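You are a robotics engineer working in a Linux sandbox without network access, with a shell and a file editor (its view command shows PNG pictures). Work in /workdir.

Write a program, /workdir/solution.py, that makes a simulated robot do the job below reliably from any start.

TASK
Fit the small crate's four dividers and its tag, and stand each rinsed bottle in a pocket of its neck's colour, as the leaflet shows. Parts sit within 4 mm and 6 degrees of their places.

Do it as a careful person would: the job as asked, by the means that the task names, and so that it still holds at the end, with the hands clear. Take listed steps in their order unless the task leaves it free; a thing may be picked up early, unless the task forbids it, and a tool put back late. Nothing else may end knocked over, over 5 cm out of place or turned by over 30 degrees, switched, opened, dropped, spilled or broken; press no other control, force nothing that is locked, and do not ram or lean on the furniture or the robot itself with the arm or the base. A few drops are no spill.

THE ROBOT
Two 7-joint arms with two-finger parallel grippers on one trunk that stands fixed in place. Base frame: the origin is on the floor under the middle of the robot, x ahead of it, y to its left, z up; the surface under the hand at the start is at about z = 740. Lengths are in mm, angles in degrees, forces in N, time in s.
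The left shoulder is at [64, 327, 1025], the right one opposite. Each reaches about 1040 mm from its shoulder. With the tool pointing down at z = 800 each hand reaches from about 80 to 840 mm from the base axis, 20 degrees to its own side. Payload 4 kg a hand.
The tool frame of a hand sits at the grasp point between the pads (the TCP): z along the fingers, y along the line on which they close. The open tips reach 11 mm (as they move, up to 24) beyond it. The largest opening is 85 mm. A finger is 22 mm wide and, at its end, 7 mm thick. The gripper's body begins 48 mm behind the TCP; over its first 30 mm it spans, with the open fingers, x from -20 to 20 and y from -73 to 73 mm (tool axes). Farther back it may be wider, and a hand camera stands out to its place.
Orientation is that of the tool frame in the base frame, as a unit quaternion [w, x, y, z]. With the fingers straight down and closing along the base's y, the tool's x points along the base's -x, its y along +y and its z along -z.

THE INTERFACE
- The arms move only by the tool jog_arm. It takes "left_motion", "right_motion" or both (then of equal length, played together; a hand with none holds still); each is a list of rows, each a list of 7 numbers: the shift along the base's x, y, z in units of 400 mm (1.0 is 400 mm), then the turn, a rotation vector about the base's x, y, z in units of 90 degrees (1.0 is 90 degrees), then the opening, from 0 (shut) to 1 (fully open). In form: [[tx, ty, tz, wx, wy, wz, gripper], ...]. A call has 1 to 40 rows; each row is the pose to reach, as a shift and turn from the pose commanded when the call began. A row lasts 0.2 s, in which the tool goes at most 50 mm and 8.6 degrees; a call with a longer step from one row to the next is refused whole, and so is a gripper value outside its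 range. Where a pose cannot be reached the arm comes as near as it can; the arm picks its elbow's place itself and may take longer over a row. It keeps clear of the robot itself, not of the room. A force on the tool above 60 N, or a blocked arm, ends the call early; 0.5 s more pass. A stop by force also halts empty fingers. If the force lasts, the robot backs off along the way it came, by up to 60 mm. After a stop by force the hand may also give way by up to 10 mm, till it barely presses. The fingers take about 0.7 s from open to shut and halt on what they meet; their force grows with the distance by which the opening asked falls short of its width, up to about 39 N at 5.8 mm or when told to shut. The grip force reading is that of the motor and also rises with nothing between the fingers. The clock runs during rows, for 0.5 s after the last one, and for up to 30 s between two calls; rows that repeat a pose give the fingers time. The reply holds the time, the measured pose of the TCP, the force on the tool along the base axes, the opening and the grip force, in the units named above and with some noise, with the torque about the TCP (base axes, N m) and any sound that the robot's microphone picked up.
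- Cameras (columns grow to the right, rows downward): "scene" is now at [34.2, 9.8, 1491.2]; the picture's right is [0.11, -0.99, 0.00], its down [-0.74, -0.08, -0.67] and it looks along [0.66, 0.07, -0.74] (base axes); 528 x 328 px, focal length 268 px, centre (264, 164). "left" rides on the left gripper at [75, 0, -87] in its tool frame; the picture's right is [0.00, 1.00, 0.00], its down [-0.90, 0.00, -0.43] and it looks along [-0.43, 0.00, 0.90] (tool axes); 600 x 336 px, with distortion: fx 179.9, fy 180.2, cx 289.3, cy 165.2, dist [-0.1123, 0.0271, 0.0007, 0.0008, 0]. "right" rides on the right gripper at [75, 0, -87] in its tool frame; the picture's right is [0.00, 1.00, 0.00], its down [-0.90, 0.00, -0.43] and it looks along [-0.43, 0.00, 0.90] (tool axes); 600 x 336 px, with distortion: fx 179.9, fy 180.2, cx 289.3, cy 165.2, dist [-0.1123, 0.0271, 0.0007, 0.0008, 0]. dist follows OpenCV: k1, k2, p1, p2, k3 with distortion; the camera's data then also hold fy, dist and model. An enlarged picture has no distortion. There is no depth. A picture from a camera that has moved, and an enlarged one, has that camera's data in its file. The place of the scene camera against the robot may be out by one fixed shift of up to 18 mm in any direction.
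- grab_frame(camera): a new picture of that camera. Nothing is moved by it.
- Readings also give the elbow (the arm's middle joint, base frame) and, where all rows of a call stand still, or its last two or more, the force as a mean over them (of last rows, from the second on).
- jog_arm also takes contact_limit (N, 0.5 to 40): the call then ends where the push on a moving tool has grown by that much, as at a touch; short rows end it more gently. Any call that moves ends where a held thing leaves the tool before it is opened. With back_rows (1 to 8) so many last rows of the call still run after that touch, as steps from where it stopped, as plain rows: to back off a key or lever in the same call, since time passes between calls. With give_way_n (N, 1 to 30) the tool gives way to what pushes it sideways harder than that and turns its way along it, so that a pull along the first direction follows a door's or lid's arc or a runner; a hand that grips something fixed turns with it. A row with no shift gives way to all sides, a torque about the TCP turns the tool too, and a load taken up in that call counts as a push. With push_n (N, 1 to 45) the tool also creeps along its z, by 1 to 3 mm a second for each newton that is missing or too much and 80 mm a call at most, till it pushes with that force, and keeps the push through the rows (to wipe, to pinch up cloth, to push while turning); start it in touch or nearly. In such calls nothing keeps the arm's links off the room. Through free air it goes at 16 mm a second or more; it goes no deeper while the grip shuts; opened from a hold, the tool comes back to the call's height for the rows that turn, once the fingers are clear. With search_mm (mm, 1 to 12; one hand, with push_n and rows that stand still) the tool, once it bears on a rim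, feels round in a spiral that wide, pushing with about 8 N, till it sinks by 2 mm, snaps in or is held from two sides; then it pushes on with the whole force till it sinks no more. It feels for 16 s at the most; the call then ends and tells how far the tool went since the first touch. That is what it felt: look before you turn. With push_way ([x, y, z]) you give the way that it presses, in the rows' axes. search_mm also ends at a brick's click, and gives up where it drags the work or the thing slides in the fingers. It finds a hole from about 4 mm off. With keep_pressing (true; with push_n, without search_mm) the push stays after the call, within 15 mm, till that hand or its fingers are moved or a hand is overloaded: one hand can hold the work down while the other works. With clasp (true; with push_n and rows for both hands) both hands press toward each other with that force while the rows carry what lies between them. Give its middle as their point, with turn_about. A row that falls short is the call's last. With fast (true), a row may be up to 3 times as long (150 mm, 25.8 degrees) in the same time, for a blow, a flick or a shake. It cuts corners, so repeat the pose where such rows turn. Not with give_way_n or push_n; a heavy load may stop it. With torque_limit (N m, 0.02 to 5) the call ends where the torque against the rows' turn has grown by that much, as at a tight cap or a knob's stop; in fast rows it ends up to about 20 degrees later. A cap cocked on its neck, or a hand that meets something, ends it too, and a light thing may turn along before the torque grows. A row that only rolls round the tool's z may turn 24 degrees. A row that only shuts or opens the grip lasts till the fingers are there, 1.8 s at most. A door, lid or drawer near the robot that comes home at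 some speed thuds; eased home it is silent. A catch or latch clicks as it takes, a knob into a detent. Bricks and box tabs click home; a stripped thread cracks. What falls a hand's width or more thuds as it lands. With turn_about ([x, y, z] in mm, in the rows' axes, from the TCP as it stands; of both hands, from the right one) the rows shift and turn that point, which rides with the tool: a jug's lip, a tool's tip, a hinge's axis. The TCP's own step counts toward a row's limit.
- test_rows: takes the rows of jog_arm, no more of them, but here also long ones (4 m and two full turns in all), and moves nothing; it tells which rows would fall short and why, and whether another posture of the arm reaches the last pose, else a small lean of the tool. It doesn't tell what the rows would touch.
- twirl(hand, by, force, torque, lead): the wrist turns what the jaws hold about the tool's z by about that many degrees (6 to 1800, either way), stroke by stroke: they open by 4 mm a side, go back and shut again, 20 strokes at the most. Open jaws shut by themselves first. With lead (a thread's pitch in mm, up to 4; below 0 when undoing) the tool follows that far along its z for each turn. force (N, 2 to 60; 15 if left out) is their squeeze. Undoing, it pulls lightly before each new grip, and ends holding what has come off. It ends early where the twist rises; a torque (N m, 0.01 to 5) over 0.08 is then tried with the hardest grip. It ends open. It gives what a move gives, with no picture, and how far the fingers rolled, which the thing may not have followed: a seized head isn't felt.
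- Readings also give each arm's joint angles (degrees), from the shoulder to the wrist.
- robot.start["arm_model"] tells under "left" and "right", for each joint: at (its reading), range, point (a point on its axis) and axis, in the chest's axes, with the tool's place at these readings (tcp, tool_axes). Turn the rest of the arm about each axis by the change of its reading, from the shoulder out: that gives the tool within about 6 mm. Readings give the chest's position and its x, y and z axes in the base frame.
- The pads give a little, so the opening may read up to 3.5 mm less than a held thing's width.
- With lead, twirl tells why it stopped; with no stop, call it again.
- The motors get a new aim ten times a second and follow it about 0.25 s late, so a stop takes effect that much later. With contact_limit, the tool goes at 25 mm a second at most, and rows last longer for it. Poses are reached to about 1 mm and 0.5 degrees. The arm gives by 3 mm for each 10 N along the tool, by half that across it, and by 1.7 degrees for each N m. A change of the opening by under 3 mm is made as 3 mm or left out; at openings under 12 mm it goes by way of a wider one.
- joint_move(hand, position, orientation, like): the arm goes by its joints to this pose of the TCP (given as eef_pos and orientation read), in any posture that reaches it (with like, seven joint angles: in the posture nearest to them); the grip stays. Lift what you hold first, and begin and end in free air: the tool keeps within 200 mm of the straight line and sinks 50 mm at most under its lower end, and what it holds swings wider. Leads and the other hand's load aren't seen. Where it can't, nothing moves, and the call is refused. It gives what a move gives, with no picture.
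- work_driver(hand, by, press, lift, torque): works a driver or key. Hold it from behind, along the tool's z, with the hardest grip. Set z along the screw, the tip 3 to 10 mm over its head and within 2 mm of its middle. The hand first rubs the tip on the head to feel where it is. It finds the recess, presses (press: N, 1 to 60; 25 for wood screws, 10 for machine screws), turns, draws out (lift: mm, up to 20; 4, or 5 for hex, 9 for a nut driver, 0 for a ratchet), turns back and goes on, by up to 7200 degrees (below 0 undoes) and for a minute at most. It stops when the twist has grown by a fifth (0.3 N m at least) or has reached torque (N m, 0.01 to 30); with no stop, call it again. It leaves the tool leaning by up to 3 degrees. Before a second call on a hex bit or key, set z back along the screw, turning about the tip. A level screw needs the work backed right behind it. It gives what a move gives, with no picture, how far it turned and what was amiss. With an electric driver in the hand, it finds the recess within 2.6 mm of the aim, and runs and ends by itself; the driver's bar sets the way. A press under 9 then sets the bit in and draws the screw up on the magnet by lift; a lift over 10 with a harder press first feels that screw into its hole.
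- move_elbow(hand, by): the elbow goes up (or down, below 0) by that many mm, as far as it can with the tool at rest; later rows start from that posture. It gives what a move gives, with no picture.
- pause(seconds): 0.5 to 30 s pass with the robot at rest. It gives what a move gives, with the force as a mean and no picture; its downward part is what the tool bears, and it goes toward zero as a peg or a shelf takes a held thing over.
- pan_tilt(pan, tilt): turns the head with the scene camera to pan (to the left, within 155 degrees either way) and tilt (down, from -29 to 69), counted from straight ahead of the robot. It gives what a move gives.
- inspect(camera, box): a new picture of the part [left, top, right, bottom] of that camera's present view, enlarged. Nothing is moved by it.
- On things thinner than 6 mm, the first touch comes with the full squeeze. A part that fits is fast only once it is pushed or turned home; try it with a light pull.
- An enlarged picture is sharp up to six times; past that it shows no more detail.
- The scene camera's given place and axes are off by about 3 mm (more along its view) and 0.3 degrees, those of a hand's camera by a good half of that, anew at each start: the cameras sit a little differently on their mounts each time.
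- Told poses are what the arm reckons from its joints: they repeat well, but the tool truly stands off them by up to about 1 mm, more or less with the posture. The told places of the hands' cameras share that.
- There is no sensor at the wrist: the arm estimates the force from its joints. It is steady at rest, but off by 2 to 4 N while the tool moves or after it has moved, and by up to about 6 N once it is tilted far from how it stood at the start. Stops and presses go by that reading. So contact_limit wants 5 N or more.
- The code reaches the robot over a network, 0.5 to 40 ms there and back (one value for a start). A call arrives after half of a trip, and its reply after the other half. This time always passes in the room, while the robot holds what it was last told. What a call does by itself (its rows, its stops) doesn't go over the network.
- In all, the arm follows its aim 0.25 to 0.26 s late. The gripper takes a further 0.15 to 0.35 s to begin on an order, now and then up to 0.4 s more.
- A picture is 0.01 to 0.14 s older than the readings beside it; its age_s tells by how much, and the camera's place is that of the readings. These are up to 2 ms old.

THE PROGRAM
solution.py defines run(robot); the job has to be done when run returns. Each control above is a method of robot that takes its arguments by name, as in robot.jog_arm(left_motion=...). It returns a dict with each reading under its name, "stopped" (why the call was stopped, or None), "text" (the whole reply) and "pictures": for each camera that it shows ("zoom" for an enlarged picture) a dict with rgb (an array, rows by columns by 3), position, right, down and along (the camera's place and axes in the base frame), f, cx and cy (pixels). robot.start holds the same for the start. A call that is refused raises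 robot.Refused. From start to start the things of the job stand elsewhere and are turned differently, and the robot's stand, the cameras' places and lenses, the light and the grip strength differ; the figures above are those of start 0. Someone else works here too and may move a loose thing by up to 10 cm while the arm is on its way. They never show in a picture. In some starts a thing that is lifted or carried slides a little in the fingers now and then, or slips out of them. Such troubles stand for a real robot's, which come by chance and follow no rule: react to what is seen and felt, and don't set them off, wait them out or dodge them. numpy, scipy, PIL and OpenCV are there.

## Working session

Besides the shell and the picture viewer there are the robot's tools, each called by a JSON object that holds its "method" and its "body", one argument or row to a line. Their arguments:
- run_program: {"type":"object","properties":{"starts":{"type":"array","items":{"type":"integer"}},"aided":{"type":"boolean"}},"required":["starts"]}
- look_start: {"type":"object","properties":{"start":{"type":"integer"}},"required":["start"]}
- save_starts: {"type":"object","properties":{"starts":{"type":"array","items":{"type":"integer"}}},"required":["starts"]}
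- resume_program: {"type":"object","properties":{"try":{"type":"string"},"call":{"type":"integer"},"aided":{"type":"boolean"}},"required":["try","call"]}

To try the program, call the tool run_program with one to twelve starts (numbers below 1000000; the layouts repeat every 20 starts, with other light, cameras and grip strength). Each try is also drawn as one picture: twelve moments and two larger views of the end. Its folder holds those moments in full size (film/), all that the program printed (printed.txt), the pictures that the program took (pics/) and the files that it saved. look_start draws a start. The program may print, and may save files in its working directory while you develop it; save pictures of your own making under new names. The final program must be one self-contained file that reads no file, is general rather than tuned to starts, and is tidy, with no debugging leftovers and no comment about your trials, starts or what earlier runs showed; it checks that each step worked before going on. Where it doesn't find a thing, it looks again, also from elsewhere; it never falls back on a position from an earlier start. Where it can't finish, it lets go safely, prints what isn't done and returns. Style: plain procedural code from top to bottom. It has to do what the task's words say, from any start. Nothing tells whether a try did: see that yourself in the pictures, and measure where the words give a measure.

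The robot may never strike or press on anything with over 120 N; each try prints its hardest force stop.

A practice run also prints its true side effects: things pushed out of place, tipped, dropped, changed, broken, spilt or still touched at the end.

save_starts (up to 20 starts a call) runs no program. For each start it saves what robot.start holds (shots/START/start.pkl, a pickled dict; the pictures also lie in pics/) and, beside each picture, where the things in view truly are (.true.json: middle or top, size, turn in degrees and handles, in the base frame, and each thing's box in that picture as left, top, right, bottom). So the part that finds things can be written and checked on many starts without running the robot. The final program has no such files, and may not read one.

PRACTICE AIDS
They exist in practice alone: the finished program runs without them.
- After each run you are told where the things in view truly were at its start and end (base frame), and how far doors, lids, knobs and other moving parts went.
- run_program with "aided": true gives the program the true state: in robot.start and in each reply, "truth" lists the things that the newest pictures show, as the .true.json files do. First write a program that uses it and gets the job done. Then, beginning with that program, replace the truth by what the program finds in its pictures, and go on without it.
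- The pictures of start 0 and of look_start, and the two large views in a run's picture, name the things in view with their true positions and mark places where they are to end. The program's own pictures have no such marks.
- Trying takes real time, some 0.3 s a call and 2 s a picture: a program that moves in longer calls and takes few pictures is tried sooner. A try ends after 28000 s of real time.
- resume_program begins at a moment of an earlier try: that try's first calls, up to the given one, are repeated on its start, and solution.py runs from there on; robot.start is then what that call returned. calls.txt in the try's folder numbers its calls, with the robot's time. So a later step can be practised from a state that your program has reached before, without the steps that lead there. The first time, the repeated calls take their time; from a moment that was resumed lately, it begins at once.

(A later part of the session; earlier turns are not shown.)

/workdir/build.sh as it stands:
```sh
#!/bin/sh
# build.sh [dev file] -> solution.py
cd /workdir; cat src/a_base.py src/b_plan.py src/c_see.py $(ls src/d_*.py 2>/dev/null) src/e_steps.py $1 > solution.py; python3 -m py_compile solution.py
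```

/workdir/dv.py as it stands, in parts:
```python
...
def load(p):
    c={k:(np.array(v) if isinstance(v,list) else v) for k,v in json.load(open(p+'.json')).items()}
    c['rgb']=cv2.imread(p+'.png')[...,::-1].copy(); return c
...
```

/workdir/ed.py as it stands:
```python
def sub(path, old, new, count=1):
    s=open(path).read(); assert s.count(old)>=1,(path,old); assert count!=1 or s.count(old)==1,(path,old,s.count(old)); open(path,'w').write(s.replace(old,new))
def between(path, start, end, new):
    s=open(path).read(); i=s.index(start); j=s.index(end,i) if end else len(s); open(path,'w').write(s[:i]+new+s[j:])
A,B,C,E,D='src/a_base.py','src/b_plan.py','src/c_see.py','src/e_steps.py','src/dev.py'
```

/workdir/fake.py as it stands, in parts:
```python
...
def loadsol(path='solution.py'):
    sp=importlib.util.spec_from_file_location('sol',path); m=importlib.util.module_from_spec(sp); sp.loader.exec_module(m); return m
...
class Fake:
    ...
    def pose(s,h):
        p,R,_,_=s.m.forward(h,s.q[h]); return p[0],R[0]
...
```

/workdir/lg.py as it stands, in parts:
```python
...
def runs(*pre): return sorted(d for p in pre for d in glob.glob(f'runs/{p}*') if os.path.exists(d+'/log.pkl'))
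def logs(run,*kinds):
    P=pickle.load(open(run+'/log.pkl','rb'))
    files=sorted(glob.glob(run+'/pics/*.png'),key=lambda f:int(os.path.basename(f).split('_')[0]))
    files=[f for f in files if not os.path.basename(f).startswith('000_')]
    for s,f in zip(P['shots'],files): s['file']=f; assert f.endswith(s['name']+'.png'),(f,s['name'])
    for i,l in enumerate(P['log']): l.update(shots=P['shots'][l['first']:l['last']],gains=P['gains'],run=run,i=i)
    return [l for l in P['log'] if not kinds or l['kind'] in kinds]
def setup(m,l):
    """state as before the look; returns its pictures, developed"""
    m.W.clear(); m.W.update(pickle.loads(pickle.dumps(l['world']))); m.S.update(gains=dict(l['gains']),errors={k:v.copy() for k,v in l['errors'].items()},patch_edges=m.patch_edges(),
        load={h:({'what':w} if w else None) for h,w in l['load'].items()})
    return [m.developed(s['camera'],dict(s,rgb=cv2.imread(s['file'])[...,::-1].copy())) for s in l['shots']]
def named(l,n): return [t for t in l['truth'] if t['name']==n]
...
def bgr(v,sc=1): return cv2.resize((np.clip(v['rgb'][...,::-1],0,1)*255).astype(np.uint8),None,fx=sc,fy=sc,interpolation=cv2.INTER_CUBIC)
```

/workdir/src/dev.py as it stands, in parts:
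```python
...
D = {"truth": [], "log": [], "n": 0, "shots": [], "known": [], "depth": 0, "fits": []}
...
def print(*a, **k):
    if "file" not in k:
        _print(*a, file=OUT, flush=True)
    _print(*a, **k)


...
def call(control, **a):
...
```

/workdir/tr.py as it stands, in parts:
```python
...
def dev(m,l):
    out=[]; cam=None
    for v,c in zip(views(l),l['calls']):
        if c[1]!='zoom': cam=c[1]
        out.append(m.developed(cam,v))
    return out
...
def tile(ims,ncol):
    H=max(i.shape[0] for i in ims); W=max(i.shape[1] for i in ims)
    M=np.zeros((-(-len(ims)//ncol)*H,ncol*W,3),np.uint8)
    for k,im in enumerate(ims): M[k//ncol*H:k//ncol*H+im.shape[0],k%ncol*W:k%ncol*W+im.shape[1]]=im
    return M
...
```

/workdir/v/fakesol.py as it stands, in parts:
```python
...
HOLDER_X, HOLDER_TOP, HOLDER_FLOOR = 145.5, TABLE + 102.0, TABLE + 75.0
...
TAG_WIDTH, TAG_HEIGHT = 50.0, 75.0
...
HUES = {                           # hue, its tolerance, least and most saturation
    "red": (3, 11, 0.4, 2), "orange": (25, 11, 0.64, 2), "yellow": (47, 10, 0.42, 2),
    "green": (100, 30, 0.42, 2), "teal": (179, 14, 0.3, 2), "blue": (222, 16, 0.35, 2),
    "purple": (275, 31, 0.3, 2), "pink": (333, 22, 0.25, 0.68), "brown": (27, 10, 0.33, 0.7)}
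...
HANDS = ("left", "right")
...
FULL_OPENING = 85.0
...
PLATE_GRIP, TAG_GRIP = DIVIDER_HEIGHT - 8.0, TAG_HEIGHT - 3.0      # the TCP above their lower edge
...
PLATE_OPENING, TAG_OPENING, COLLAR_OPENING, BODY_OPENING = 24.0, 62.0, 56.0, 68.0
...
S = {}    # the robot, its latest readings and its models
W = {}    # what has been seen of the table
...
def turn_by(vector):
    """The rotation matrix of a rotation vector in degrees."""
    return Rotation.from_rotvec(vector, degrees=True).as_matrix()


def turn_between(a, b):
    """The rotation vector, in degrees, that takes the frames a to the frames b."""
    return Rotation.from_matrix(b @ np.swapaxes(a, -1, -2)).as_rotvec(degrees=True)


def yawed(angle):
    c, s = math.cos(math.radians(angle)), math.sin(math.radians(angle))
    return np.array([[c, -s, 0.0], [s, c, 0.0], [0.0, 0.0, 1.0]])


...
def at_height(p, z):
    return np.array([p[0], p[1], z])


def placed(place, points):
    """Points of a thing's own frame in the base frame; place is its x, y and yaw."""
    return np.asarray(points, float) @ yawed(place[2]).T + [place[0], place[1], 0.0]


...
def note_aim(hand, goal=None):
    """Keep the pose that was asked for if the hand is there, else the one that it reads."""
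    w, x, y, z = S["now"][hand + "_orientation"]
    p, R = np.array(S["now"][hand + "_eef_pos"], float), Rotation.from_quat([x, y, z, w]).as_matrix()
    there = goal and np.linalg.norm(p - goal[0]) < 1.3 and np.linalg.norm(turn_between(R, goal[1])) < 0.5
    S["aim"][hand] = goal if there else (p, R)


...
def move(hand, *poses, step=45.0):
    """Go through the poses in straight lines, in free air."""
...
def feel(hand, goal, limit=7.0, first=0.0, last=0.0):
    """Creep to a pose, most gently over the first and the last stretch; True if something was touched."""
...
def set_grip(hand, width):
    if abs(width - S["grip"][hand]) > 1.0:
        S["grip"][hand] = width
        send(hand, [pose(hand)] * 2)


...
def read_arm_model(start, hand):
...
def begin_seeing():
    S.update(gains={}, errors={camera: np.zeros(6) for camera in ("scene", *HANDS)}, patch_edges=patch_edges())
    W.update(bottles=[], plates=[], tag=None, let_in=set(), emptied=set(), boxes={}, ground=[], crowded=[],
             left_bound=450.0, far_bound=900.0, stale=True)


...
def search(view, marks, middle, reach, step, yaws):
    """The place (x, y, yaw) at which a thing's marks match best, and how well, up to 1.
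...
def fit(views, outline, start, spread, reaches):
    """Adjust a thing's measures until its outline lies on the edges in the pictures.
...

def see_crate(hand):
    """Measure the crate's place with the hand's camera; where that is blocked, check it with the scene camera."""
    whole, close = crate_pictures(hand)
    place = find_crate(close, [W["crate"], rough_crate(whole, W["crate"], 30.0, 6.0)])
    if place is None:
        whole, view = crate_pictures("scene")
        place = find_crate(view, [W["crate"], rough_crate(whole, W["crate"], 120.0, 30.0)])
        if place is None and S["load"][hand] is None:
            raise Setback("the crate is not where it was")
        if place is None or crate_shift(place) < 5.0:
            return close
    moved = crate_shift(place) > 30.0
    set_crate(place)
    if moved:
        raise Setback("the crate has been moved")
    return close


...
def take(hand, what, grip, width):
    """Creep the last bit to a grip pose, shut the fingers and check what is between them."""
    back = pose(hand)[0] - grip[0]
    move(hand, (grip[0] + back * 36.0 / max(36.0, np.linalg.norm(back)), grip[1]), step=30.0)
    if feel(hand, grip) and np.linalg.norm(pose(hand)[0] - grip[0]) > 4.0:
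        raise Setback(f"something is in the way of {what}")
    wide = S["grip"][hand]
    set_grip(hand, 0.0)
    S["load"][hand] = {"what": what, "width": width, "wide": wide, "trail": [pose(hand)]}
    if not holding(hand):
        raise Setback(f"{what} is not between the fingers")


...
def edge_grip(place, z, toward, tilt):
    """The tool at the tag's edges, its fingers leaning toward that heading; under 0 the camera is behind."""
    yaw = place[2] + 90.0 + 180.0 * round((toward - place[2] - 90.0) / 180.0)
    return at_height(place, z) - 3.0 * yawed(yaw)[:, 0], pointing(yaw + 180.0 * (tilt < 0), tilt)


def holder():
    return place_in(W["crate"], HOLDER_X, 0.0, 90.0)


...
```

```bash
cd /workdir && for d in runs/013* runs/014* runs/020* runs/022*; do echo "== $d $(grep -h '^TAG' $d/log.txt | tail -1) $(grep -h 'HELD crate tag' $d/log.txt | tail -1 | cut -c16-) $(grep -h 'CRATE.*the tag' $d/log.txt | cut -c7-)"; sed -n '/CRATE.*the tag/,$p' $d/log.txt | grep -E 'o=(49|50)\.' | awk '{s=$0; sub(/.*p=/,"",s); sub(/ M=.*/,"",s); printf "%s%s | ", s, ($0 ~ /stopped/ ? " STOP":"")} END {print ""}' | cut -c1-330; done 2>/dev/null
```

```text
== runs/013_start122 TAG [-1.1  0.2 -0.5] 1.00 [591.0, -2.0, 906.0] 179.0 0 [ 2.8  0.5 34. ] call 530 right the tag [0.2 1.1 0.3] 0.20 0.19 0.61 0.61 SCENE
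[591.5, -1.1, 920.4] F=[2.2, 1.0, 0.8] | [591.2, 6.6, 920.8] F=[1.6, 0.6, -1.1] | [591.9, 6.4, 891.6] F=[0.5, -1.7, 1.1] | 
== runs/013_start125 TAG [ 0.9 -2.6  0.4] 1.00 [493.0, -30.0, 899.0] -10.0 4 [-2.2 -0.3 41.3] call 1138 right the tag [ 0.5 -0.  -0.2] 0.14 0.10 0.65 0.65 SCENE
[493.2, -31.5, 920.6] F=[0.4, -0.1, 1.1] | [494.6, -25.0, 921.4] F=[-0.3, -4.8, 0.6] | [494.4, -23.1, 892.9] F=[-0.8, -4.9, 4.9] | 
== runs/014_start121 TAG [ 0.2 -0.1 -0.9] 0.70 [694.0, 256.0, 906.0] 151.0 0 [-3.1  0.3 34. ] call 553 left the tag [ 0.1 -0.   0.2] 0.12 0.10 0.69 0.69 SCENE
[693.9, 254.6, 921.0] F=[-1.8, -0.2, 0.7] | [689.4, 247.8, 920.8] F=[-0.8, 1.4, 0.7] | [689.6, 247.6, 891.9] F=[-0.5, -0.9, 0.7] | 
== runs/014_start123 TAG [ 1.6 -1.8  0.1] 0.70 [686.0, 123.0, 905.0] -11.0 0 [-0.9 -0.2 35.4] call 1157 left the tag [2.  0.3 0. ] 0.14 0.10 0.51 0.50 SCENE
[686.3, 121.5, 920.9] F=[-0.5, -0.8, 1.5] | [687.7, 129.5, 920.8] F=[-1.4, -1.8, 1.1] | [687.7, 130.0, 891.9] F=[-1.0, 0.1, 1.7] | 
== runs/014_start124 TAG [-0.7 -0.5 -0.1] 0.90 [528.0, -24.0, 905.0] 0.0 0 [-2.6 -0.2 35.1] call 472 right the tag [-0.5  0.   0.1] 0.18 0.11 0.63 0.63 SCENE
[528.1, -23.2, 920.9] F=[0.2, 0.8, -0.4] | [528.2, -16.8, 920.7] F=[-0.1, -3.2, 0.4] | [528.7, -16.9, 893.2] F=[0.6, -3.9, 1.8] | 
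== runs/014_start126 TAG [ 0.4 -0.1 -0. ] 1.00 [555.0, -95.0, 901.0] -177.0 0 [ 4.1  0.2 38.9] call 511 right the tag [-0.1 -0.4  0.2] 0.19 0.19 0.65 0.65 SCENE
[555.2, -93.4, 921.2] F=[1.1, 2.5, -0.6] | [555.1, -86.1, 921.1] F=[0.6, 1.9, -1.8] | [554.6, -86.0, 891.8] F=[0.8, 2.3, 0.4] | 
== runs/014_start127 TAG [ 0.3 -0.1  0.8] 0.95 [502.0, -87.0, 906.0] -177.0 0 [ 3.1 -1.  34. ] call 526 right the tag [1.2 0.6 0.5] 0.17 0.17 0.57 0.57 SCENE
[501.0, -86.2, 920.8] F=[0.9, 2.7, -0.1] | [500.9, -77.8, 921.3] F=[1.8, 1.0, 0.8] | [500.7, -77.7, 911.7] F=[0.6, 0.6, 0.0] STOP | [500.7, -77.7, 920.7] F=[-0.4, 2.7, -1.3] | [500.6, -77.7, 920.5] F=[-0.2, 2.9, -1.3] | [501.6, -77.5, 911.8] F=[1.2, 2.2, 2.5] STOP | [501.3, -77.7, 920.7] F=[0.6, 1.6, -1.3] | [499.5, -77.9, 920.8
== runs/014_start128 TAG [-0.6 -0.1 -0.3] 1.00 [602.0, -117.0, 899.0] 179.0 0 [ 4.9  0.1 40.8] call 547 right the tag [-1.7  0.6  0.1] 0.19 0.19 0.61 0.61 SCENE
[601.9, -115.4, 920.6] F=[-0.7, 0.4, 0.1] | [602.5, -108.1, 920.4] F=[0.6, -0.3, 0.8] | [602.4, -108.2, 917.9] F=[-1.0, -1.0, 0.7] STOP | [602.3, -108.0, 919.9] F=[-0.6, -3.5, -0.2] | [603.0, -107.8, 920.9] F=[-1.2, -3.3, 0.0] | [603.6, -107.8, 917.9] F=[-1.8, -1.8, 1.6] STOP | [602.9, -107.4, 920.8] F=[-1.0, -2.2, 1.0] | [601.5
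== runs/014_start129   

== runs/014_start130   

== runs/014_start131   

== runs/014_start132 TAG [-0.6  0.5  0.1] 0.95 [711.0, -109.0, 905.0] 2.0 0 [-1.6 -0.9 35.3] call 492 right the tag [ 0.7  1.2 -0.5] 0.16 0.13 0.61 0.61 SCENE
[711.6, -110.0, 920.7] F=[-1.9, 0.3, -0.7] | [711.8, -101.7, 920.9] F=[-0.6, -1.9, -1.3] | [711.3, -102.1, 892.4] F=[-0.7, -2.3, -1.8] | 
== runs/014_start133 TAG [-0.   0.  -0.6] 0.95 [707.0, 313.0, 906.0] 168.0 0 [-3.1  0.4 34. ] call 588 left the tag [0.  0.2 0.1] 0.17 0.07 0.57 0.57 SCENE
[707.0, 311.3, 921.2] F=[0.0, 2.1, 0.3] | [705.4, 304.3, 920.6] F=[1.0, 2.9, -0.3] | [705.8, 303.8, 892.2] F=[1.0, 1.2, 1.5] | 
== runs/014_start134 TAG [0.1 0.6 0.3] 1.00 [678.0, -97.0, 905.0] -178.0 0 [ 3.  -0.6 35. ] call 521 right the tag [ 1.3  1.  -0.4] 0.16 0.17 0.65 0.65 SCENE
[677.1, -95.7, 921.1] F=[-1.0, 1.6, -1.1] | [676.7, -87.8, 920.7] F=[-0.4, -1.7, -1.4] | [677.3, -88.0, 912.0] F=[-0.6, -0.6, 1.3] STOP | [677.1, -88.8, 921.6] F=[-0.6, 1.6, -2.1] | [678.0, -88.7, 920.9] F=[2.0, -0.2, -1.7] | [677.9, -88.5, 912.2] F=[0.1, -0.3, 0.1] STOP | [678.0, -88.5, 920.7] F=[-0.2, 0.7, -1.7] | [676.2, -87.
== runs/020_start125 TAG [1.8 1.5 1.1] 0.70 [493.0, -32.0, 906.0] -12.0 0 [-3.  -0.9 34. ] call 702 right the tag [ 0.3  0.6 -0. ] 0.02 0.20 0.02 0.62 SCENE
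right the tag [ 0.3  0.6 -0. ] 0.15 0.10 0.63 0.63 SCENE
[481.0, -97.7, 1060.7] F=[0.3, -0.6, -1.4] | [307.4, 44.3, 1060.0] F=[0.2, -1.5, 1.0] | [307.8, 43.5, 820.2] F=[0.2, 0.6, 1.2] | [308.6, 42.2, 820.1] F=[0.5, 0.1, 2.2] | [308.7, 42.4, 1060.5] F=[0.1, -0.7, -0.1] | [490.9, -52.9, 1060.0] F=[-1.5, 0.1, 0.0] | [492.7, -34.6, 939.7] F=[-0.2, -0.8, 1.3] | [493.9, -31.5, 920.9] F=[0.5
== runs/020_start182 TAG [-0.5 -0.2 -0.7] 0.95 [590.0, -2.0, 900.0] 179.0 0 [ 4.5  0.2 39.8] call 697 right the tag [-0.4  0.1  0.2] 0.00 0.02 0.02 0.59 SCENE
right the tag [-0.4  0.1  0.2] 0.19 0.19 0.59 0.59 SCENE
[587.8, -67.3, 1060.3] F=[-0.2, -1.7, 0.5] | [349.8, 29.3, 1060.0] F=[0.9, -1.2, -0.1] | [350.2, 29.2, 819.6] F=[-0.3, -1.2, 0.4] | [349.7, 29.6, 820.0] F=[-0.2, -0.4, 0.0] | [350.0, 29.1, 1060.5] F=[-0.9, -0.8, -0.3] | [589.6, -23.3, 1059.6] F=[0.3, 0.0, 0.3] | [590.2, -4.4, 939.7] F=[0.1, -0.8, 0.8] | [590.3, -0.5, 920.7] F=[0
== runs/020_start188 TAG [ 0.8 -0.2 -1.5] 0.85 [600.0, -118.0, 905.0] -179.0 1 [ 3.4  0.8 34.9] call 687 right the tag [-0.2 -0.3 -0.1] 0.01 0.01 0.07 0.64 SCENE
right the tag [-0.2 -0.3 -0.1] 0.19 0.19 0.63 0.63 SCENE
[599.4, -183.3, 1060.3] F=[-1.5, 0.5, -1.4] | [362.2, -9.9, 1060.2] F=[0.1, -0.2, -0.6] | [362.3, -10.5, 820.0] F=[-1.3, -0.3, 1.7] | [361.6, -10.4, 820.0] F=[-1.7, -1.0, -0.2] | [360.8, -10.4, 1060.3] F=[-1.1, -0.2, -0.9] | [600.3, -138.6, 1059.8] F=[-1.5, 0.4, -0.7] | [600.5, -120.4, 939.6] F=[-1.4, -0.1, 0.1] | [600.7, -116.9
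== runs/022_start201 TAG [0.3 0.8 0.2] 0.70 [714.0, 295.0, 905.0] 151.0 0 [-1.9  0.7 35.2] call 568 left the tag [ 0.6 -1.2  0.3] 0.16 0.10 0.73 0.73 SCENE
[714.8, 294.2, 920.4] F=[-0.4, 1.2, -0.4] | [711.1, 288.8, 921.5] F=[0.8, 1.7, -2.1] | [710.8, 288.6, 892.4] F=[3.7, 4.1, -0.1] | 
== runs/022_start203 TAG [ 0.6  0.3 -0.8] 0.70 [685.0, 124.0, 906.0] -12.0 0 [-3.6  0.5 33.9] call 551 left the tag [-0.2  0.7 -0.5] 0.17 0.12 0.50 0.50 SCENE
[684.8, 126.0, 920.6] F=[-2.1, 1.4, -1.3] | [686.6, 133.8, 921.6] F=[-2.3, 0.5, -2.4] | [686.9, 133.7, 892.1] F=[-1.8, 1.5, 0.7] | 
== runs/022_start219 TAG [ 0.7  1.4 -0.3] 0.75 [617.0, -39.0, 906.0] -180.0 0 [ 1.   0.1 34.3] call 668 right the tag [-0.   0.8 -0.3] 0.19 0.19 0.64 0.64 SCENE
[617.2, -39.5, 920.5] F=[-1.8, -0.6, -0.5] | [618.0, -33.7, 921.3] F=[-2.6, -3.6, 1.3] | [617.7, -33.7, 911.9] F=[-2.8, -3.8, 2.2] STOP | [616.9, -32.4, 919.4] F=[-2.2, -4.8, 0.2] | [617.8, -31.6, 921.1] F=[-1.7, -4.7, 1.2] | [618.0, -31.1, 912.0] F=[-1.8, -3.0, 1.6] STOP | [618.7, -30.9, 920.4] F=[-1.9, -4.4, -0.9] | [615.1, -3
```

```bash
cd /workdir && python3 - <<'EOF'
import glob,re,collections
st=collections.defaultdict(collections.Counter)
for d in sorted(glob.glob('runs/01[34]*')+glob.glob('runs/02[02]*')):
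    L=open(d+'/log.txt').read().split('\n')
    for i,l in enumerate(L):
        m=re.match(r'CRATE \w+ (the tag|the long divider|a short divider|the \w+ bottle)',l)
        if not m: continue
        kind='bottle' if 'bottle' in m.group(1) else m.group(1)
        o=None;n=0;zs=[]
        for k in L[i+1:]:
            if k.startswith(('Setback','=====')): break
            g=re.search(r'p=\[\S+ \S+ (\S+)\].* o=(\S+)',k)
            if not g: continue
            if o is None: o=float(g.group(2))
            if abs(float(g.group(2))-o)>4: break
            if ' lim' in k: n+=1; zs.append(round(float(g.group(1))))
        st[kind][n]+=1
        if n>1: print(d,m.group(1),zs)
print(dict(st))
EOF
P=runs/021_start203; ls $P/pics | grep png | sort -n | awk -F_ '$1>200 && $1<340' | grep -v zoom | tr '\n' ' '
```

```text
runs/014_start127 the tag [912, 912, 893]
runs/014_start128 the tag [918, 918, 895]
runs/014_start134 the tag [912, 912, 891]
runs/020_start125 the tag [912, 912, 892]
runs/022_start203 the green bottle [1074, 1074, 1074, 1074, 962]
runs/022_start219 the green bottle [1061, 1071, 962]
runs/022_start219 the pink bottle [1061, 962]
runs/022_start219 the tag [912, 912, 908, 905, 908, 912, 894]
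{'the long divider': Counter({1: 19}), 'a short divider': Counter({1: 52, 0: 3}), 'bottle': Counter({1: 135, 0: 3, 5: 1, 3: 1, 2: 1}), 'the tag': Counter({1: 12, 3: 4, 0: 3, 7: 1})}
204_left.png 215_left.png 228_left.png 236_left.png 247_left.png 284_scene.png 297_left.png 308_left.png 316_left.png 319_left.png 333_left.png 336_left.png 
```

```bash
cd /workdir && sed -n '/===== green bottle 1/,/===== green bottle 2/p' runs/022_start203/log.txt | grep -v marble | cut -c1-135 | head -34; echo;  sed -n '/===== green bottle 1/,/===== green bottle 2/p' runs/022_start219/log.txt | grep -E "HELD|CRATE|BOTTLE| lim" | grep -v marble | cut -c1-135 | head -12; grep -h "HELD.*bottle" runs/01[34]*/log.txt runs/02[02]*/log.txt | awk '{print $7}' | sort -n | uniq -c | tr '\n' ';'
```

```text
===== green bottle 1 t 264.6 cpu 16
  #198 t=266.1 jog l p=[698.3, 212.0, 1040.9] F=[-1.2, 1.9, -1.9] M=[-0.41, -0.1, -0.19] o=0.0 q=[4, 41, -15, 50, 10, 78, -3]  
CHOOSE left 196 -> 59 cost 25.6 prior 14.6 [  6.1  16.3  13.  102.9  38.4  35.2 -67.1]
  #199 t=268.8 jog l p=[698.3, 212.5, 1040.9] F=[-1.2, 1.6, -2.0] M=[-0.37, -0.12, -0.15] o=56.0 q=[4, 41, -15, 50, 10, 78, -3]  
  #200 t=272.7 joi l p=[591.0, 498.6, 1039.5] F=[-2.5, 2.8, -0.7] M=[-0.37, -0.33, -0.45] o=56.0 q=[8, 16, 15, 103, 37, 35, -66]  
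  #201 t=273.8 jog l p=[592.1, 498.9, 1024.8] F=[-3.5, 0.6, 0.6] M=[-0.22, -0.27, -0.21] o=56.0 q=[8, 17, 16, 105, 39, 32, -68]  
BOTTLE left green [640.7 549.7 740. ] [-0.3  0.7  0. ] 0.69 
  #205 t=276.3 jog l p=[640.9, 550.3, 1024.6] F=[-3.1, 3.1, -1.4] M=[-0.33, -0.39, -0.5] o=56.0 q=[-3, 24, 11, 94, 33, 32, -58]  
  #206 t=277.7 jog l p=[640.8, 549.3, 990.9] F=[-1.5, 2.5, -0.9] M=[-0.28, -0.02, -0.17] o=56.0 q=[0, 26, 14, 98, 36, 27, -62]  
  #207 t=279.6 jog l p=[640.5, 549.7, 954.9] F=[-2.4, 0.9, -0.3] M=[-0.16, -0.13, -0.25] o=56.0 q=[2, 30, 18, 101, 38, 21, -67] lim 
  #208 t=281.2 jog l p=[640.6, 549.5, 955.0] F=[-2.2, 0.9, -0.1] M=[-0.1, -0.06, -0.27] o=35.7 q=[2, 30, 18, 101, 38, 21, -67]  
  #209 t=282.9 jog l p=[640.7, 549.5, 1094.7] F=[-3.2, 2.3, -5.5] M=[-0.18, -0.35, -0.4] o=35.1 q=[-4, 20, 8, 86, 27, 43, -49]  
  #210 t=285.2 jog l p=[699.9, 380.2, 1095.1] F=[-2.9, 4.3, -5.1] M=[-0.54, -0.24, -0.51] o=35.1 q=[-3, 20, -5, 86, 21, 36, -29]  
  #211 t=286.9 jog l p=[774.1, 372.6, 1094.6] F=[-1.2, 2.7, -5.4] M=[-0.34, -0.31, -0.15] o=35.1 q=[-13, 31, -16, 71, 15, 40, -10]  
HELD green-necked bottle [777.0, 373.0, 994.0] 71.0 3 [-62.7  -1.   79.2] call 213
CRATE left the green bottle [-0.5  0.6 -0.2] 0.41 0.41 
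  #215 t=289.2 jog l p=[773.9, 372.4, 1094.8] F=[-1.3, 2.6, -5.6] M=[-0.34, -0.36, -0.15] o=35.1 q=[-13, 31, -16, 71, 15, 40, -10]  
  #216 t=292.2 jog l p=[774.1, 372.8, 1073.7] F=[-0.9, 2.8, -4.0] M=[-0.27, -0.24, -0.3] o=35.1 q=[-12, 31, -16, 74, 15, 36, -10] lim s
  #217 t=293.6 jog l p=[773.9, 372.0, 1094.3] F=[-0.6, 4.1, -5.9] M=[-0.47, -0.18, -0.49] o=35.1 q=[-13, 31, -16, 71, 15, 40, -10]  
  #218 t=294.8 jog l p=[773.4, 368.6, 1094.5] F=[-0.9, 4.8, -6.2] M=[-0.73, -0.14, -0.48] o=35.1 q=[-12, 30, -16, 71, 15, 40, -10]  
  #219 t=297.6 jog l p=[773.4, 368.9, 1073.8] F=[-0.5, 1.6, -2.5] M=[-0.21, -0.07, -0.13] o=35.1 q=[-12, 31, -15, 74, 15, 36, -11] lim 
  #220 t=298.9 jog l p=[773.7, 369.4, 1094.2] F=[-1.3, 2.7, -5.4] M=[-0.37, -0.13, -0.39] o=35.1 q=[-12, 31, -16, 70, 14, 41, -9]  
  #221 t=300.1 jog l p=[774.6, 375.6, 1095.9] F=[-1.1, 1.4, -5.7] M=[-0.21, -0.14, -0.25] o=35.1 q=[-13, 31, -16, 70, 14, 40, -9]  
  #222 t=302.9 jog l p=[775.0, 375.8, 1074.0] F=[-2.1, 2.7, -1.9] M=[-0.28, -0.08, -0.31] o=35.1 q=[-13, 31, -15, 73, 14, 37, -9] lim s
  #223 t=304.3 jog l p=[775.2, 376.4, 1094.8] F=[-0.1, 3.5, -4.9] M=[-0.48, -0.07, -0.41] o=35.1 q=[-13, 31, -16, 70, 14, 40, -8]  
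  #224 t=305.4 jog l p=[777.5, 371.7, 1094.3] F=[-1.5, 2.9, -4.3] M=[-0.48, -0.03, -0.38] o=35.1 q=[-12, 31, -16, 70, 14, 40, -9]  
  #225 t=308.4 jog l p=[777.5, 372.2, 1074.0] F=[-1.4, 3.6, -3.5] M=[-0.41, -0.12, -0.34] o=35.1 q=[-12, 32, -15, 73, 14, 37, -10] lim 
  #226 t=309.8 jog l p=[778.4, 371.1, 1095.0] F=[-1.4, 2.2, -6.9] M=[-0.17, -0.27, -0.25] o=35.1 q=[-12, 31, -15, 70, 14, 40, -9]  
  #227 t=310.9 jog l p=[770.7, 373.3, 1095.4] F=[0.1, 1.2, -6.3] M=[-0.09, -0.01, -0.2] o=35.1 q=[-12, 30, -15, 72, 14, 40, -9]  
  #228 t=318.8 jog l p=[771.3, 372.7, 962.2] F=[-0.3, 2.9, -3.1] M=[-0.32, -0.1, -0.29] o=35.1 q=[-9, 36, -9, 86, 17, 18, -14] lim stop
  #229 t=320.1 jog l p=[770.9, 372.8, 962.4] F=[-0.9, 3.2, -1.3] M=[-0.31, -0.12, -0.35] o=56.3 q=[-9, 36, -9, 86, 17, 19, -13]  
  #230 t=321.6 jog l p=[770.5, 373.3, 1032.3] F=[-1.9, 1.7, -1.2] M=[-0.19, -0.2, -0.18] o=56.3 q=[-11, 32, -13, 79, 14, 30, -10]  
  #231 t=322.9 jog l p=[699.4, 369.1, 1030.5] F=[-1.8, 2.7, -2.3] M=[-0.32, -0.32, -0.36] o=56.3 q=[-13, 24, -13, 95, 14, 22, -11]  
INSIDE green-necked bottle [779.0, 373.0, 860.0] 70.0 0  call 233

BOTTLE left green [661.1 328.2 740.1] [1.1 0.2 0.1] 0.81 
  #183 t=239.9 jog l p=[661.0, 327.9, 954.6] F=[-1.1, -0.2, 1.1] M=[0.12, -0.06, 0.11] o=56.3 q=[10, 34, 16, 79, -12, 54, 9] lim 
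HELD green-necked bottle [653.0, 218.0, 993.0] 132.0 1 [-24.5   1.9  99. ] call 188
CRATE left the green bottle [-0.3  1.7 -0.3] 0.56 0.56 
  #191 t=250.6 jog l p=[654.0, 220.5, 1061.2] F=[-0.8, -1.8, -1.8] M=[0.37, -0.07, 0.03] o=35.2 q=[17, 31, 13, 64, -8, 72, 5] lim stopp
  #194 t=256.1 jog l p=[653.6, 216.2, 1071.2] F=[-0.4, -0.9, -3.0] M=[0.31, 0.02, 0.11] o=35.2 q=[18, 31, 13, 63, -7, 73, 4] lim stoppe
  #197 t=266.3 jog l p=[654.2, 223.0, 962.5] F=[-1.5, -0.3, -2.0] M=[0.11, -0.04, 0.06] o=35.2 q=[16, 34, 11, 77, -8, 56, 6] lim stoppe
CRATE left None [-0.4  1.5 -0.4] 0.71 0.71 
BOTTLE left green [653.4 219.1 746.1] [1.4 0.1 0.1] 0.92 MISS 1.1
      1 -179.0;      1 -178.0;      1 -173.0;      2 -165.0;      1 -164.0;      3 -162.0;      1 -161.0;     15 -160.0;      3 -159.0;      2 -156.0;      1 -155.0;      1 -154.0;      1 -149.0;      1 -147.0;      1 -145.0;      5 -144.0;      1 -138.0;      1 -136.0;      1 -135.0;      3 -133.0;     15 -131.0;      1 -130.0;      1 -119.0;      1 -117.0;      1 -109.0;      1 -94.0;      1 -92.0;      1 -90.0;      1 -88.0;      1 -86.0;      1 -83.0;      1 -80.0;      1 -78.0;      1 -73.0;      1 -71.0;      1 -64.0;      1 -56.0;      1 -52.0;      1 -44.0;      1 -43.0;      1 -37.0;      1 -35.0;      1 -31.0;      1 -26.0;      1 -25.0;      1 -22.0;      4 -20.0;      2 -16.0;      1 -14.0;      1 -13.0;      2 -12.0;      3 -11.0;      1 -10.0;      2 -8.0;      1 -2.0;      1 0.0;      1 4.0;      1 5.0;      1 14.0;      1 15.0;      1 17.0;     15 20.0;      1 25.0;      1 33.0;      1 43.0;      1 45.0;      1 48.0;      1 63.0;      1 71.0;      1 75.0;      1 78.0;      1 79.0;      1 82.0;      2 85.0;      1 86.0;      2 90.0;      1 91.0;      1 92.0;      1 94.0;      1 96.0;      2 98.0;      1 99.0;      1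 106.0;      1 109.0;      3 110.0;      1 111.0;      1 118.0;      1 119.0;      1 124.0;      1 125.0;      2 126.0;      1 132.0;      1 134.0;      8 137.0;      1 138.0;      1 141.0;      2 142.0;      1 143.0;      1 145.0;      1 146.0;      2 147.0;      1 148.0;      3 152.0;      1 155.0;      1 156.0;      6 157.0;      3 158.0;      1 159.0;      3 162.0;      4 166.0;      1 167.0;      1 168.0;      1 173.0;      1 175.0;      1 176.0;      1 178.0;
```

```bash
cd /workdir && sed -n 70,126p src/d_1core.py && cat > t_ht.py <<'EOF'
from lg import *
m=loadsol()
ims=[]
for run in runs('013','014','020','022'):
    for l in logs(run,'see_crate'):
        h=l['args'][0]
        if l['load'][h]=='the tag':
            V=setup(m,l); im=bgr(V[0]); im=im[100:300,190:390]; im=cv2.resize(im,None,fx=1.4,fy=1.4,interpolation=cv2.INTER_CUBIC)
            cv2.putText(im,run[5:],(3,12),0,.45,(0,255,255),1); ims.append(im); break
cv2.imwrite('v/m2.png',tile(ims,6))
EOF
python3 t_ht.py
```

```text
    normal = tangent[:, ::-1] * [1.0, -1.0]
    normal *= np.sign(((project(view, points + 0.5 * outward) - pixels) * normal).sum(1) + 1e-9)[:, None]
    scale = view["f"] / np.maximum((points - view["position"]) @ view["along"], 30.0)
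    count, gap = math.ceil(2.0 * (reach * scale.max() + 1.0)), 5
    offsets = 0.5 * np.arange(-count - gap, count + gap + 1)
    rgb = np.mean([pixels_at(view["rgb"], (pixels + k * tangent)[:, None] + offsets[:, None] * normal[:, None])
                   for k in (-1.0, 0.0, 1.0)], axis=0)
    rgb = cv2.GaussianBlur(rgb, (7, 1), 1.2)
    inner, outer = rgb[:, :-2 * gap], rgb[:, 2 * gap:]
    likely = np.zeros(inner.shape[:2])
    for colour, next_to in set(zip(inside, beyond)):
        rows = (inside == colour) & (beyond == next_to)
        if colour == "light":
            likely[rows] = np.clip(4.0 * (inner[rows].min(-1) / (outer[rows].min(-1) + 0.02) - 1.05), 0.0, 1.0)
        else:
            apart = share(outer[rows], next_to) if next_to else 1.0 - share(outer[rows], colour)
            likely[rows] = share(inner[rows], colour) * apart
    slope = rgb[:, gap - 1:-gap - 1] - rgb[:, gap + 1:1 - gap]
    change = np.maximum((slope * unit(inner - outer + 1e-6)).sum(-1), 0.0)
    offsets, rows = offsets[gap:-gap], np.arange(len(points))
    peak = np.pad((change[:, 1:-1] >= change[:, :-2]) & (change[:, 1:-1] >= change[:, 2:]), ((0, 0), (1, 1)))
    near = np.maximum(0.0, 1.0 - 0.7 * (offsets / (reach * scale[:, None] + 1.0)) ** 2)
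    k = np.clip((peak * likely * near * np.sqrt(change)).argmax(1), 1, len(offsets) - 2)
    before, at, after = (change[rows, k + i] for i in (-1, 0, 1))
    offset = offsets[k] + 0.25 * np.clip((after - before) / (2.0 * at - before - after + 1e-9), -2.0, 2.0)
    spot = pixels + offset[:, None] * normal
    framed = ((spot > 4.0) & (spot < np.array(view["rgb"].shape[1::-1]) - 4.0)).all(1)
    return normal, (spot * normal).sum(1), scale, framed & peak[rows, k] & (likely[rows, k] > 0.3) & (at > 0.008)


def fit(views, outline, start, spread, reaches):
    """Adjust a thing's measures until its outline lies on the edges in the pictures.

    outline(view, measures) gives the first arguments of find_edges; spread tells how well the
    measures are known beforehand. Returned are the measures, their uncertainty and the share
    of the edges that agree with them.
    """
    x, spread = np.array(start, float), np.array(spread, float)
    for reach in reaches:
        edges = [find_edges(*outline(view, x), reach) for view in views]
        normal, wanted, scale, found = map(np.concatenate, zip(*edges))
        noise = np.hypot(0.35 / scale, 0.2)

        def misses(x):
            pixels = np.concatenate([project(*outline(view, x)[:2]) for view in views])
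            return ((pixels * normal).sum(1) - wanted) / scale

        slopes = np.stack([(misses(x + step) - misses(x - step)) / 0.1 for step in 0.05 * np.eye(len(x))], 1)
        miss = misses(x)
        for tolerance in np.geomspace(reach, reach / 4.0, 6):
            weights = found / noise ** 2 / (1.0 + miss ** 2 / (tolerance ** 2 + 4.0 * noise ** 2)) ** 2 / 4.0
            square = slopes.T * weights @ slopes + np.diag(spread ** -2.0)
            step = np.linalg.solve(square, (start - x) / spread ** 2 - slopes.T * weights @ miss)
            x, miss = x + step, miss + slopes @ step
    return x, np.sqrt(np.diag(np.linalg.inv(square))), np.mean(found & (abs(miss) < 3.0 * noise))
```

View /workdir/v/m2.png

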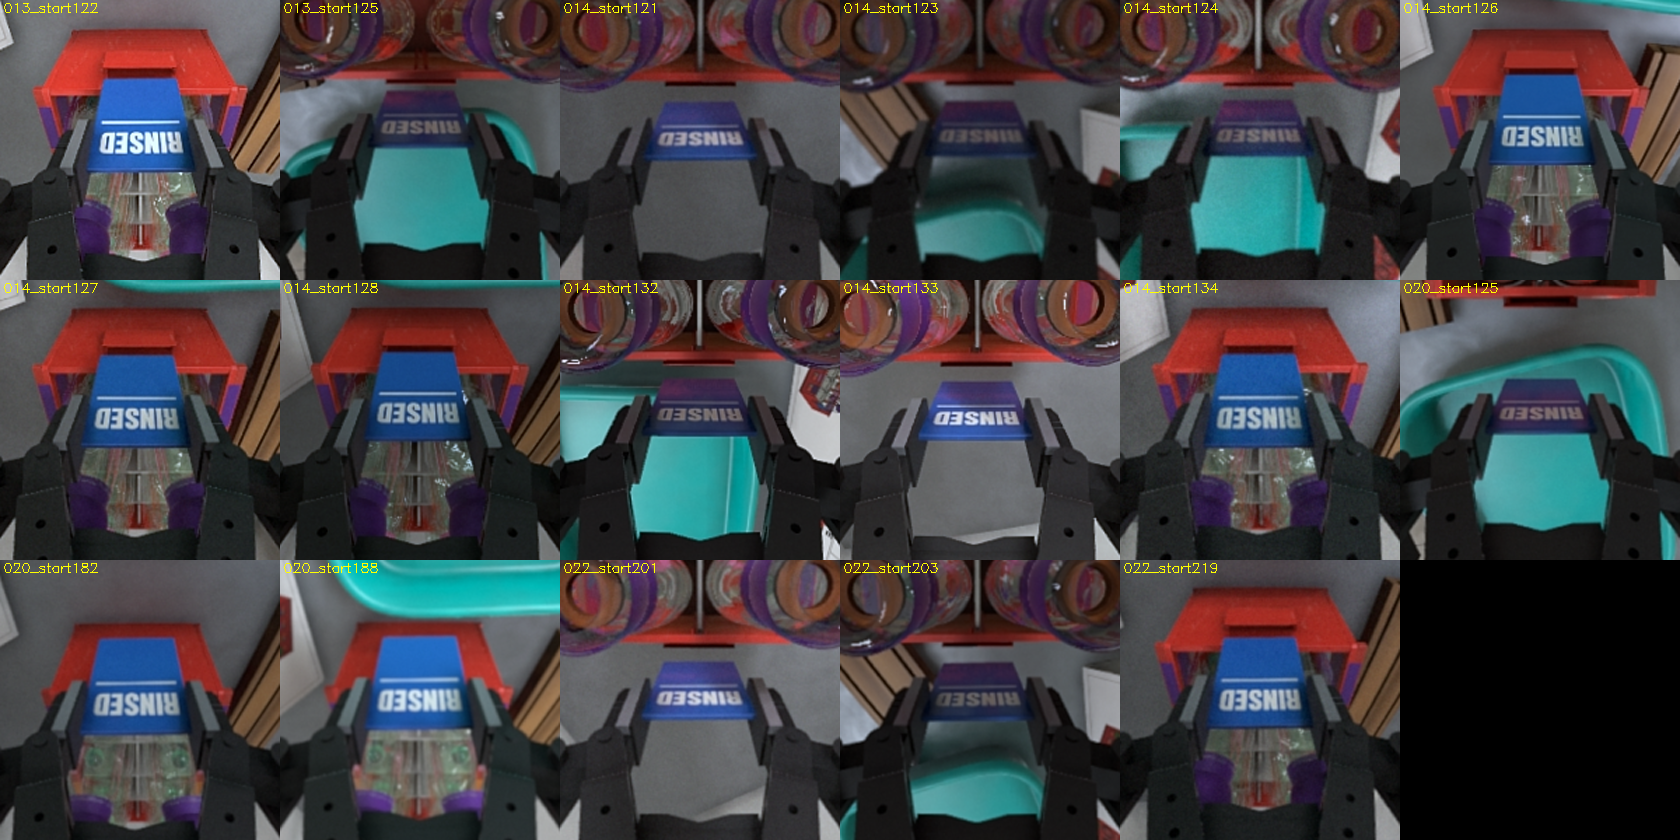

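```bash
cd /workdir && export OMP_NUM_THREADS=1 && cat > t_ht2.py <<'EOF'
from lg import *
import re
from scipy.spatial.transform import Rotation
m=loadsol()
m.HUES['tag']=(245,42,0.25,2)
UP=m.UP
def hanging_outline(view, x, yaw):
    """x: middle of lower edge, lean"""
    F = m.yawed(yaw) @ m.turn_by([x[3], 0, 0])
    near = np.sign((view["position"] - x[:3]) @ F[:, 1]) * m.THICK / 2
    run = np.linspace(-19, 19, 8)
    edges = [((t, near, 0.0), (1, 0, 0), (0, 0, -1)) for t in run] + [((t, -near, m.TAG_HEIGHT), (1, 0, 0), (0, 0, 1)) for t in run]
    edges += [((side * m.TAG_WIDTH / 2, near, z), (0, 0, 1), (side, 0, 0)) for side in (1, -1) for z in np.linspace(5, 65, 8)]
    points, along, outward = (np.array(c, float) @ F.T for c in zip(*edges))
    return view, x[:3] + points, along, outward, np.full(len(edges), "tag"), np.full(len(edges), "")
ims=[]
for run in runs('013','014','020','022'):
    Ls=[l for l in logs(run,'see_crate') if l['load'][l['args'][0]]=='the tag']
    if not Ls: continue
    l=Ls[-1]; h=l['args'][0]; V=setup(m,l); crate=m.W['crate'].copy()
    p=np.array(l['now'][h+'_eef_pos']); w,x,y,z=l['now'][h+'_orientation']; R=Rotation.from_quat([x,y,z,w]).as_matrix()
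    ex,ey=m.yawed(crate[2]).T[:2]
    nom=p-3*ex-m.TAG_GRIP*UP
    out=[]
    for v in V[:1]:
        fits=[m.fit([v],lambda v,x:hanging_outline(v,x,crate[2]+90),[*(nom-d*UP),0.],[3,3,6,4],(8.,5.,3.,2.,1.2)) for d in (0,)]
        x,dd,ag=max(fits,key=lambda f:f[2])
        e=(x[:3]-nom)@m.yawed(crate[2])
    t=named(l,'crate tag')[0]
    F=m.yawed(crate[2]+90)@m.turn_by([x[3],0,0]); c=x[:3]+37.5*F[:,2]
    te=(c-t['centre'])@m.yawed(crate[2])
    xc,dc,agc=m.fit([V[1]],m.crate_outline,[*crate,0.],[2.,2.,.3,.7],(4.,2.,1.5,1.5))
    dh=(m.placed(xc,[145.5,0,0])-m.placed(crate,[145.5,0,0]))@m.yawed(crate[2])
    txt=open(run+'/log.txt').read().split('CRATE '+h+' the tag')[-1]
    P=[(np.array(eval(g.group(1))),'stopped' in g.group(0)) for g in re.finditer(r'p=(\[.*?\]).*o=(?:49|50)\.\d.* lim.*',txt)]
    hol=m.placed(crate,[145.5,0,0])
    tries=' '.join(f"{(q-hol)@ey:+.1f}{'x' if q[2]>903 else 'ok'}" for q,s in P)
    print(run[5:],h[0],'-' if R[:,0]@ex>0 else '+','hang',e,f'lean {x[3]:+.1f} ag {ag:.2f} vs truth',te,'| crate',dh[:2],f'ag {agc:.2f} => lateral {dh[1]-e[1]:+.1f} | ',tries)
EOF
python3 t_ht2.py
```

```text
013_start122 r - hang [-2.1   0.36 -1.36] lean -0.2 ag 0.91 vs truth [-1.82  0.37 -1.86] | crate [-0.66  0.19] ag 0.19 => lateral -0.2 |  +0.2ok
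013_start125 r + hang [-1.69 -0.19 -0.45] lean -0.9 ag 0.66 vs truth [-0.35  0.08  5.95] | crate [0.3  0.25] ag 0.14 => lateral +0.4 |  -0.1ok
014_start121 l + hang [ 1.56 -0.18 -2.8 ] lean +0.4 ag 0.94 vs truth [ 1.34 -0.13 -2.1 ] | crate [-0.41  0.98] ag 0.12 => lateral +1.2 |  -0.1ok
014_start123 l + hang [3.93 0.6  4.52] lean -5.8 ag 0.72 vs truth [2.14 1.06 4.72] | crate [-0.28  1.24] ag 0.14 => lateral +0.6 |  +0.1ok
014_start124 r + hang [-0.82 -1.15 -3.65] lean +0.3 ag 0.81 vs truth [ 0.29 -1.05 -3.05] | crate [-0.03 -0.65] ag 0.17 => lateral +0.5 |  +0.5ok
014_start126 r - hang [-0.85 -1.02 -6.77] lean -0.3 ag 0.97 vs truth [-1.06 -0.79 -2.37] | crate [ 0.87 -0.53] ag 0.19 => lateral +0.5 |  -0.1ok
014_start127 r - hang [-1.33  0.87 -1.7 ] lean +0.1 ag 0.94 vs truth [-1.02 -0.13 -1.9 ] | crate [-0.85 -0.5 ] ag 0.16 => lateral -1.4 |  +0.3x +1.2x -2.0ok
014_start128 r - hang [-1.26 -0.21 -7.39] lean -0.1 ag 0.91 vs truth [-1.73 -0.37 -1.2 ] | crate [ 1.27 -1.49] ag 0.16 => lateral -1.3 |  +0.2x +1.4x -0.3ok
014_start132 r + hang [-0.18 -0.2  -2.8 ] lean -0.0 ag 0.66 vs truth [ 1.3 -0.1 -2.5] | crate [-0.69 -0.58] ag 0.16 => lateral -0.4 |  -0.3ok
014_start133 l + hang [ 2.07  0.12 -2.6 ] lean +0.3 ag 0.94 vs truth [ 1.91  0.27 -3.  ] | crate [ 1.15 -0.1 ] ag 0.16 => lateral -0.2 |  -0.3ok
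014_start134 r - hang [-1.13  0.66 -2.09] lean -0.5 ag 0.91 vs truth [-1.41 -0.23 -1.59] | crate [-0.84 -0.69] ag 0.17 => lateral -1.4 |  +0.2x +0.8x -0.9ok
020_start125 r + hang [5.56 0.62 1.81] lean -4.6 ag 0.62 vs truth [2.32 1.1  1.29] | crate [ 0.27 -0.5 ] ag 0.15 => lateral -1.1 |  +0.2x +1.2x -1.3ok
020_start182 r - hang [-0.53 -0.61 -6.95] lean -0.2 ag 0.94 vs truth [-1.09 -0.22 -1.15] | crate [-0.09 -0.58] ag 0.18 => lateral +0.0 |  -0.2ok
020_start188 r - hang [ 1.04 -0.47 -1.86] lean -0.9 ag 0.88 vs truth [-0.16  0.07 -1.57] | crate [1.18 0.36] ag 0.19 => lateral +0.8 |  -0.1ok
022_start201 l + hang [ 0.34  1.03 -3.03] lean +0.0 ag 0.94 vs truth [ 1.47  0.28 -2.53] | crate [-0.07  1.46] ag 0.16 => lateral +0.4 |  +0.3ok
022_start203 l + hang [ 2.21  0.   -3.51] lean -0.5 ag 0.97 vs truth [ 0.83 -0.8  -3.81] | crate [ 0.23 -0.64] ag 0.17 => lateral -0.6 |  +0.2ok
022_start219 r - hang [-2.11  0.92 -0.7 ] lean +0.4 ag 0.75 vs truth [-0.04  1.24 -0.8 ] | crate [0.67 0.2 ] ag 0.19 => lateral -0.7 |  +0.5x +0.8x -0.9x +0.1x +0.2x +1.2x -1.3ok
```

```bash
cd /workdir && python3 - <<'EOF'
from ed import *
sub(A,'''    """Keep the pose that was asked for if the hand is there, else the one that it reads."""
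''','''    """Keep the pose that was asked for if the hand is there, else the one that it reads.

    A hand with a load gets more leeway, for it gives way where the load bears on something.
    """
''')
sub(A,'''    there = goal and np.linalg.norm(p - goal[0]) < 1.3 and np.linalg.norm(turn_between(R, goal[1])) < 0.5
''','''    leeway = 1.0 if S["load"][hand] is None else 4.0
    there = goal and max(np.linalg.norm(p - goal[0]) / 1.3, np.linalg.norm(turn_between(R, goal[1])) / 0.5) < leeway
''')
sub(E,'''    wide = S["grip"][hand]
    set_grip(hand, 0.0)
    S["load"][hand] = {"what": what, "width": width, "wide": wide, "trail": [pose(hand)]}
''','''    S["load"][hand] = {"what": what, "width": width, "wide": S["grip"][hand], "trail": [pose(hand)]}
    set_grip(hand, 0.0)
''')
EOF
cat > mkres.py <<'EOF'
"""mkres.py RUN BODYFILE: dev build that restores the state logged at the look with the tag in hand"""
import sys,pickle,base64,os
from lg import *
run='runs/'+sys.argv[1]
l=[l for l in logs(run,'see_crate') if l['load'][l['args'][0]]=='the tag'][-1]
blob=base64.b64encode(pickle.dumps(dict(world=l['world'],errors=l['errors'],gains=l['gains'],hand=l['args'][0]))).decode()
src=open('src/dev.py').read()+f'''

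import base64
def restore(robot):
    st = pickle.loads(base64.b64decode("{blob}"))
    s0 = pickle.load(open("/workdir/shots/0/start.pkl", "rb")) if "arm_model" not in robot.start else robot.start
    S.update(robot=robot, now=robot.start, load=dict.fromkeys(HANDS), grip=dict.fromkeys(HANDS, FULL_OPENING),
             arm={{hand: read_arm_model(s0, hand) for hand in HANDS}}, aim={{}})
    begin_seeing(); W.update(st["world"]); S.update(errors=st["errors"], gains=st["gains"])
    hand = st["hand"]
    S["grip"][hand] = 0.0
    for h in HANDS: note_aim(h)
    S["load"][hand] = dict(what="the tag", width=TAG_WIDTH, wide=TAG_OPENING, trail=[])
    D["n"] = 100
    return hand
'''+open(sys.argv[2]).read()
open('v/res.py','w').write(src); os.system('./build.sh v/res.py'); print('call',l['n'],l['args'][0])
EOF
cat > src/p_tag1.py <<'EOF'

def run(robot):
    hand = restore(robot)
    ex, ey = yawed(W["crate"][2]).T[:2]
    tilt = 10 if pose(hand)[1][:, 0] @ ex < 0 else -10
    p, R = edge_grip(holder(), HOLDER_TOP + TAG_GRIP + 12.0, W["crate"][2] + 180.0, tilt)
    move(hand, (p + 8 * ex, R), step=20.0)
    for limit, inward in ((7, 0), (12, 0), (12, -2), (12, -4), (12, 2.5), (12, 5)):
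        row = []
        for lat in (0, 1.2, -1.2, 2.4, -2.4, -3.6):
            q = p - inward * ex + lat * ey
            move(hand, (q, R), step=20.0)
            t = feel(hand, (at_height(q, 881.0), R), limit=limit, first=26.0, last=26.0)
            m = np.array(S["now"][hand + "_eef_pos"])
            row.append(f"{lat:+.1f}:{m[2]:.0f}{'t' if t else ''}({(m - p) @ ey:+.1f},{-(m - p) @ ex:+.1f})")
            move(hand, (q, R), step=20.0)
        move(hand, (p + 8 * ex, R), step=20.0)
        tr = [t for t in call("grab_frame", camera=hand)["truth"] if t["name"] == "crate tag"][0]
        print("limit", limit, "inward", inward, *row, "| in hand", (tr["centre"] - pose(hand)[0]) @ yawed(W["crate"][2]), tr["tilt"])
EOF
python3 mkres.py 022_start219 src/p_tag1.py
```

```text
call 666 right
```

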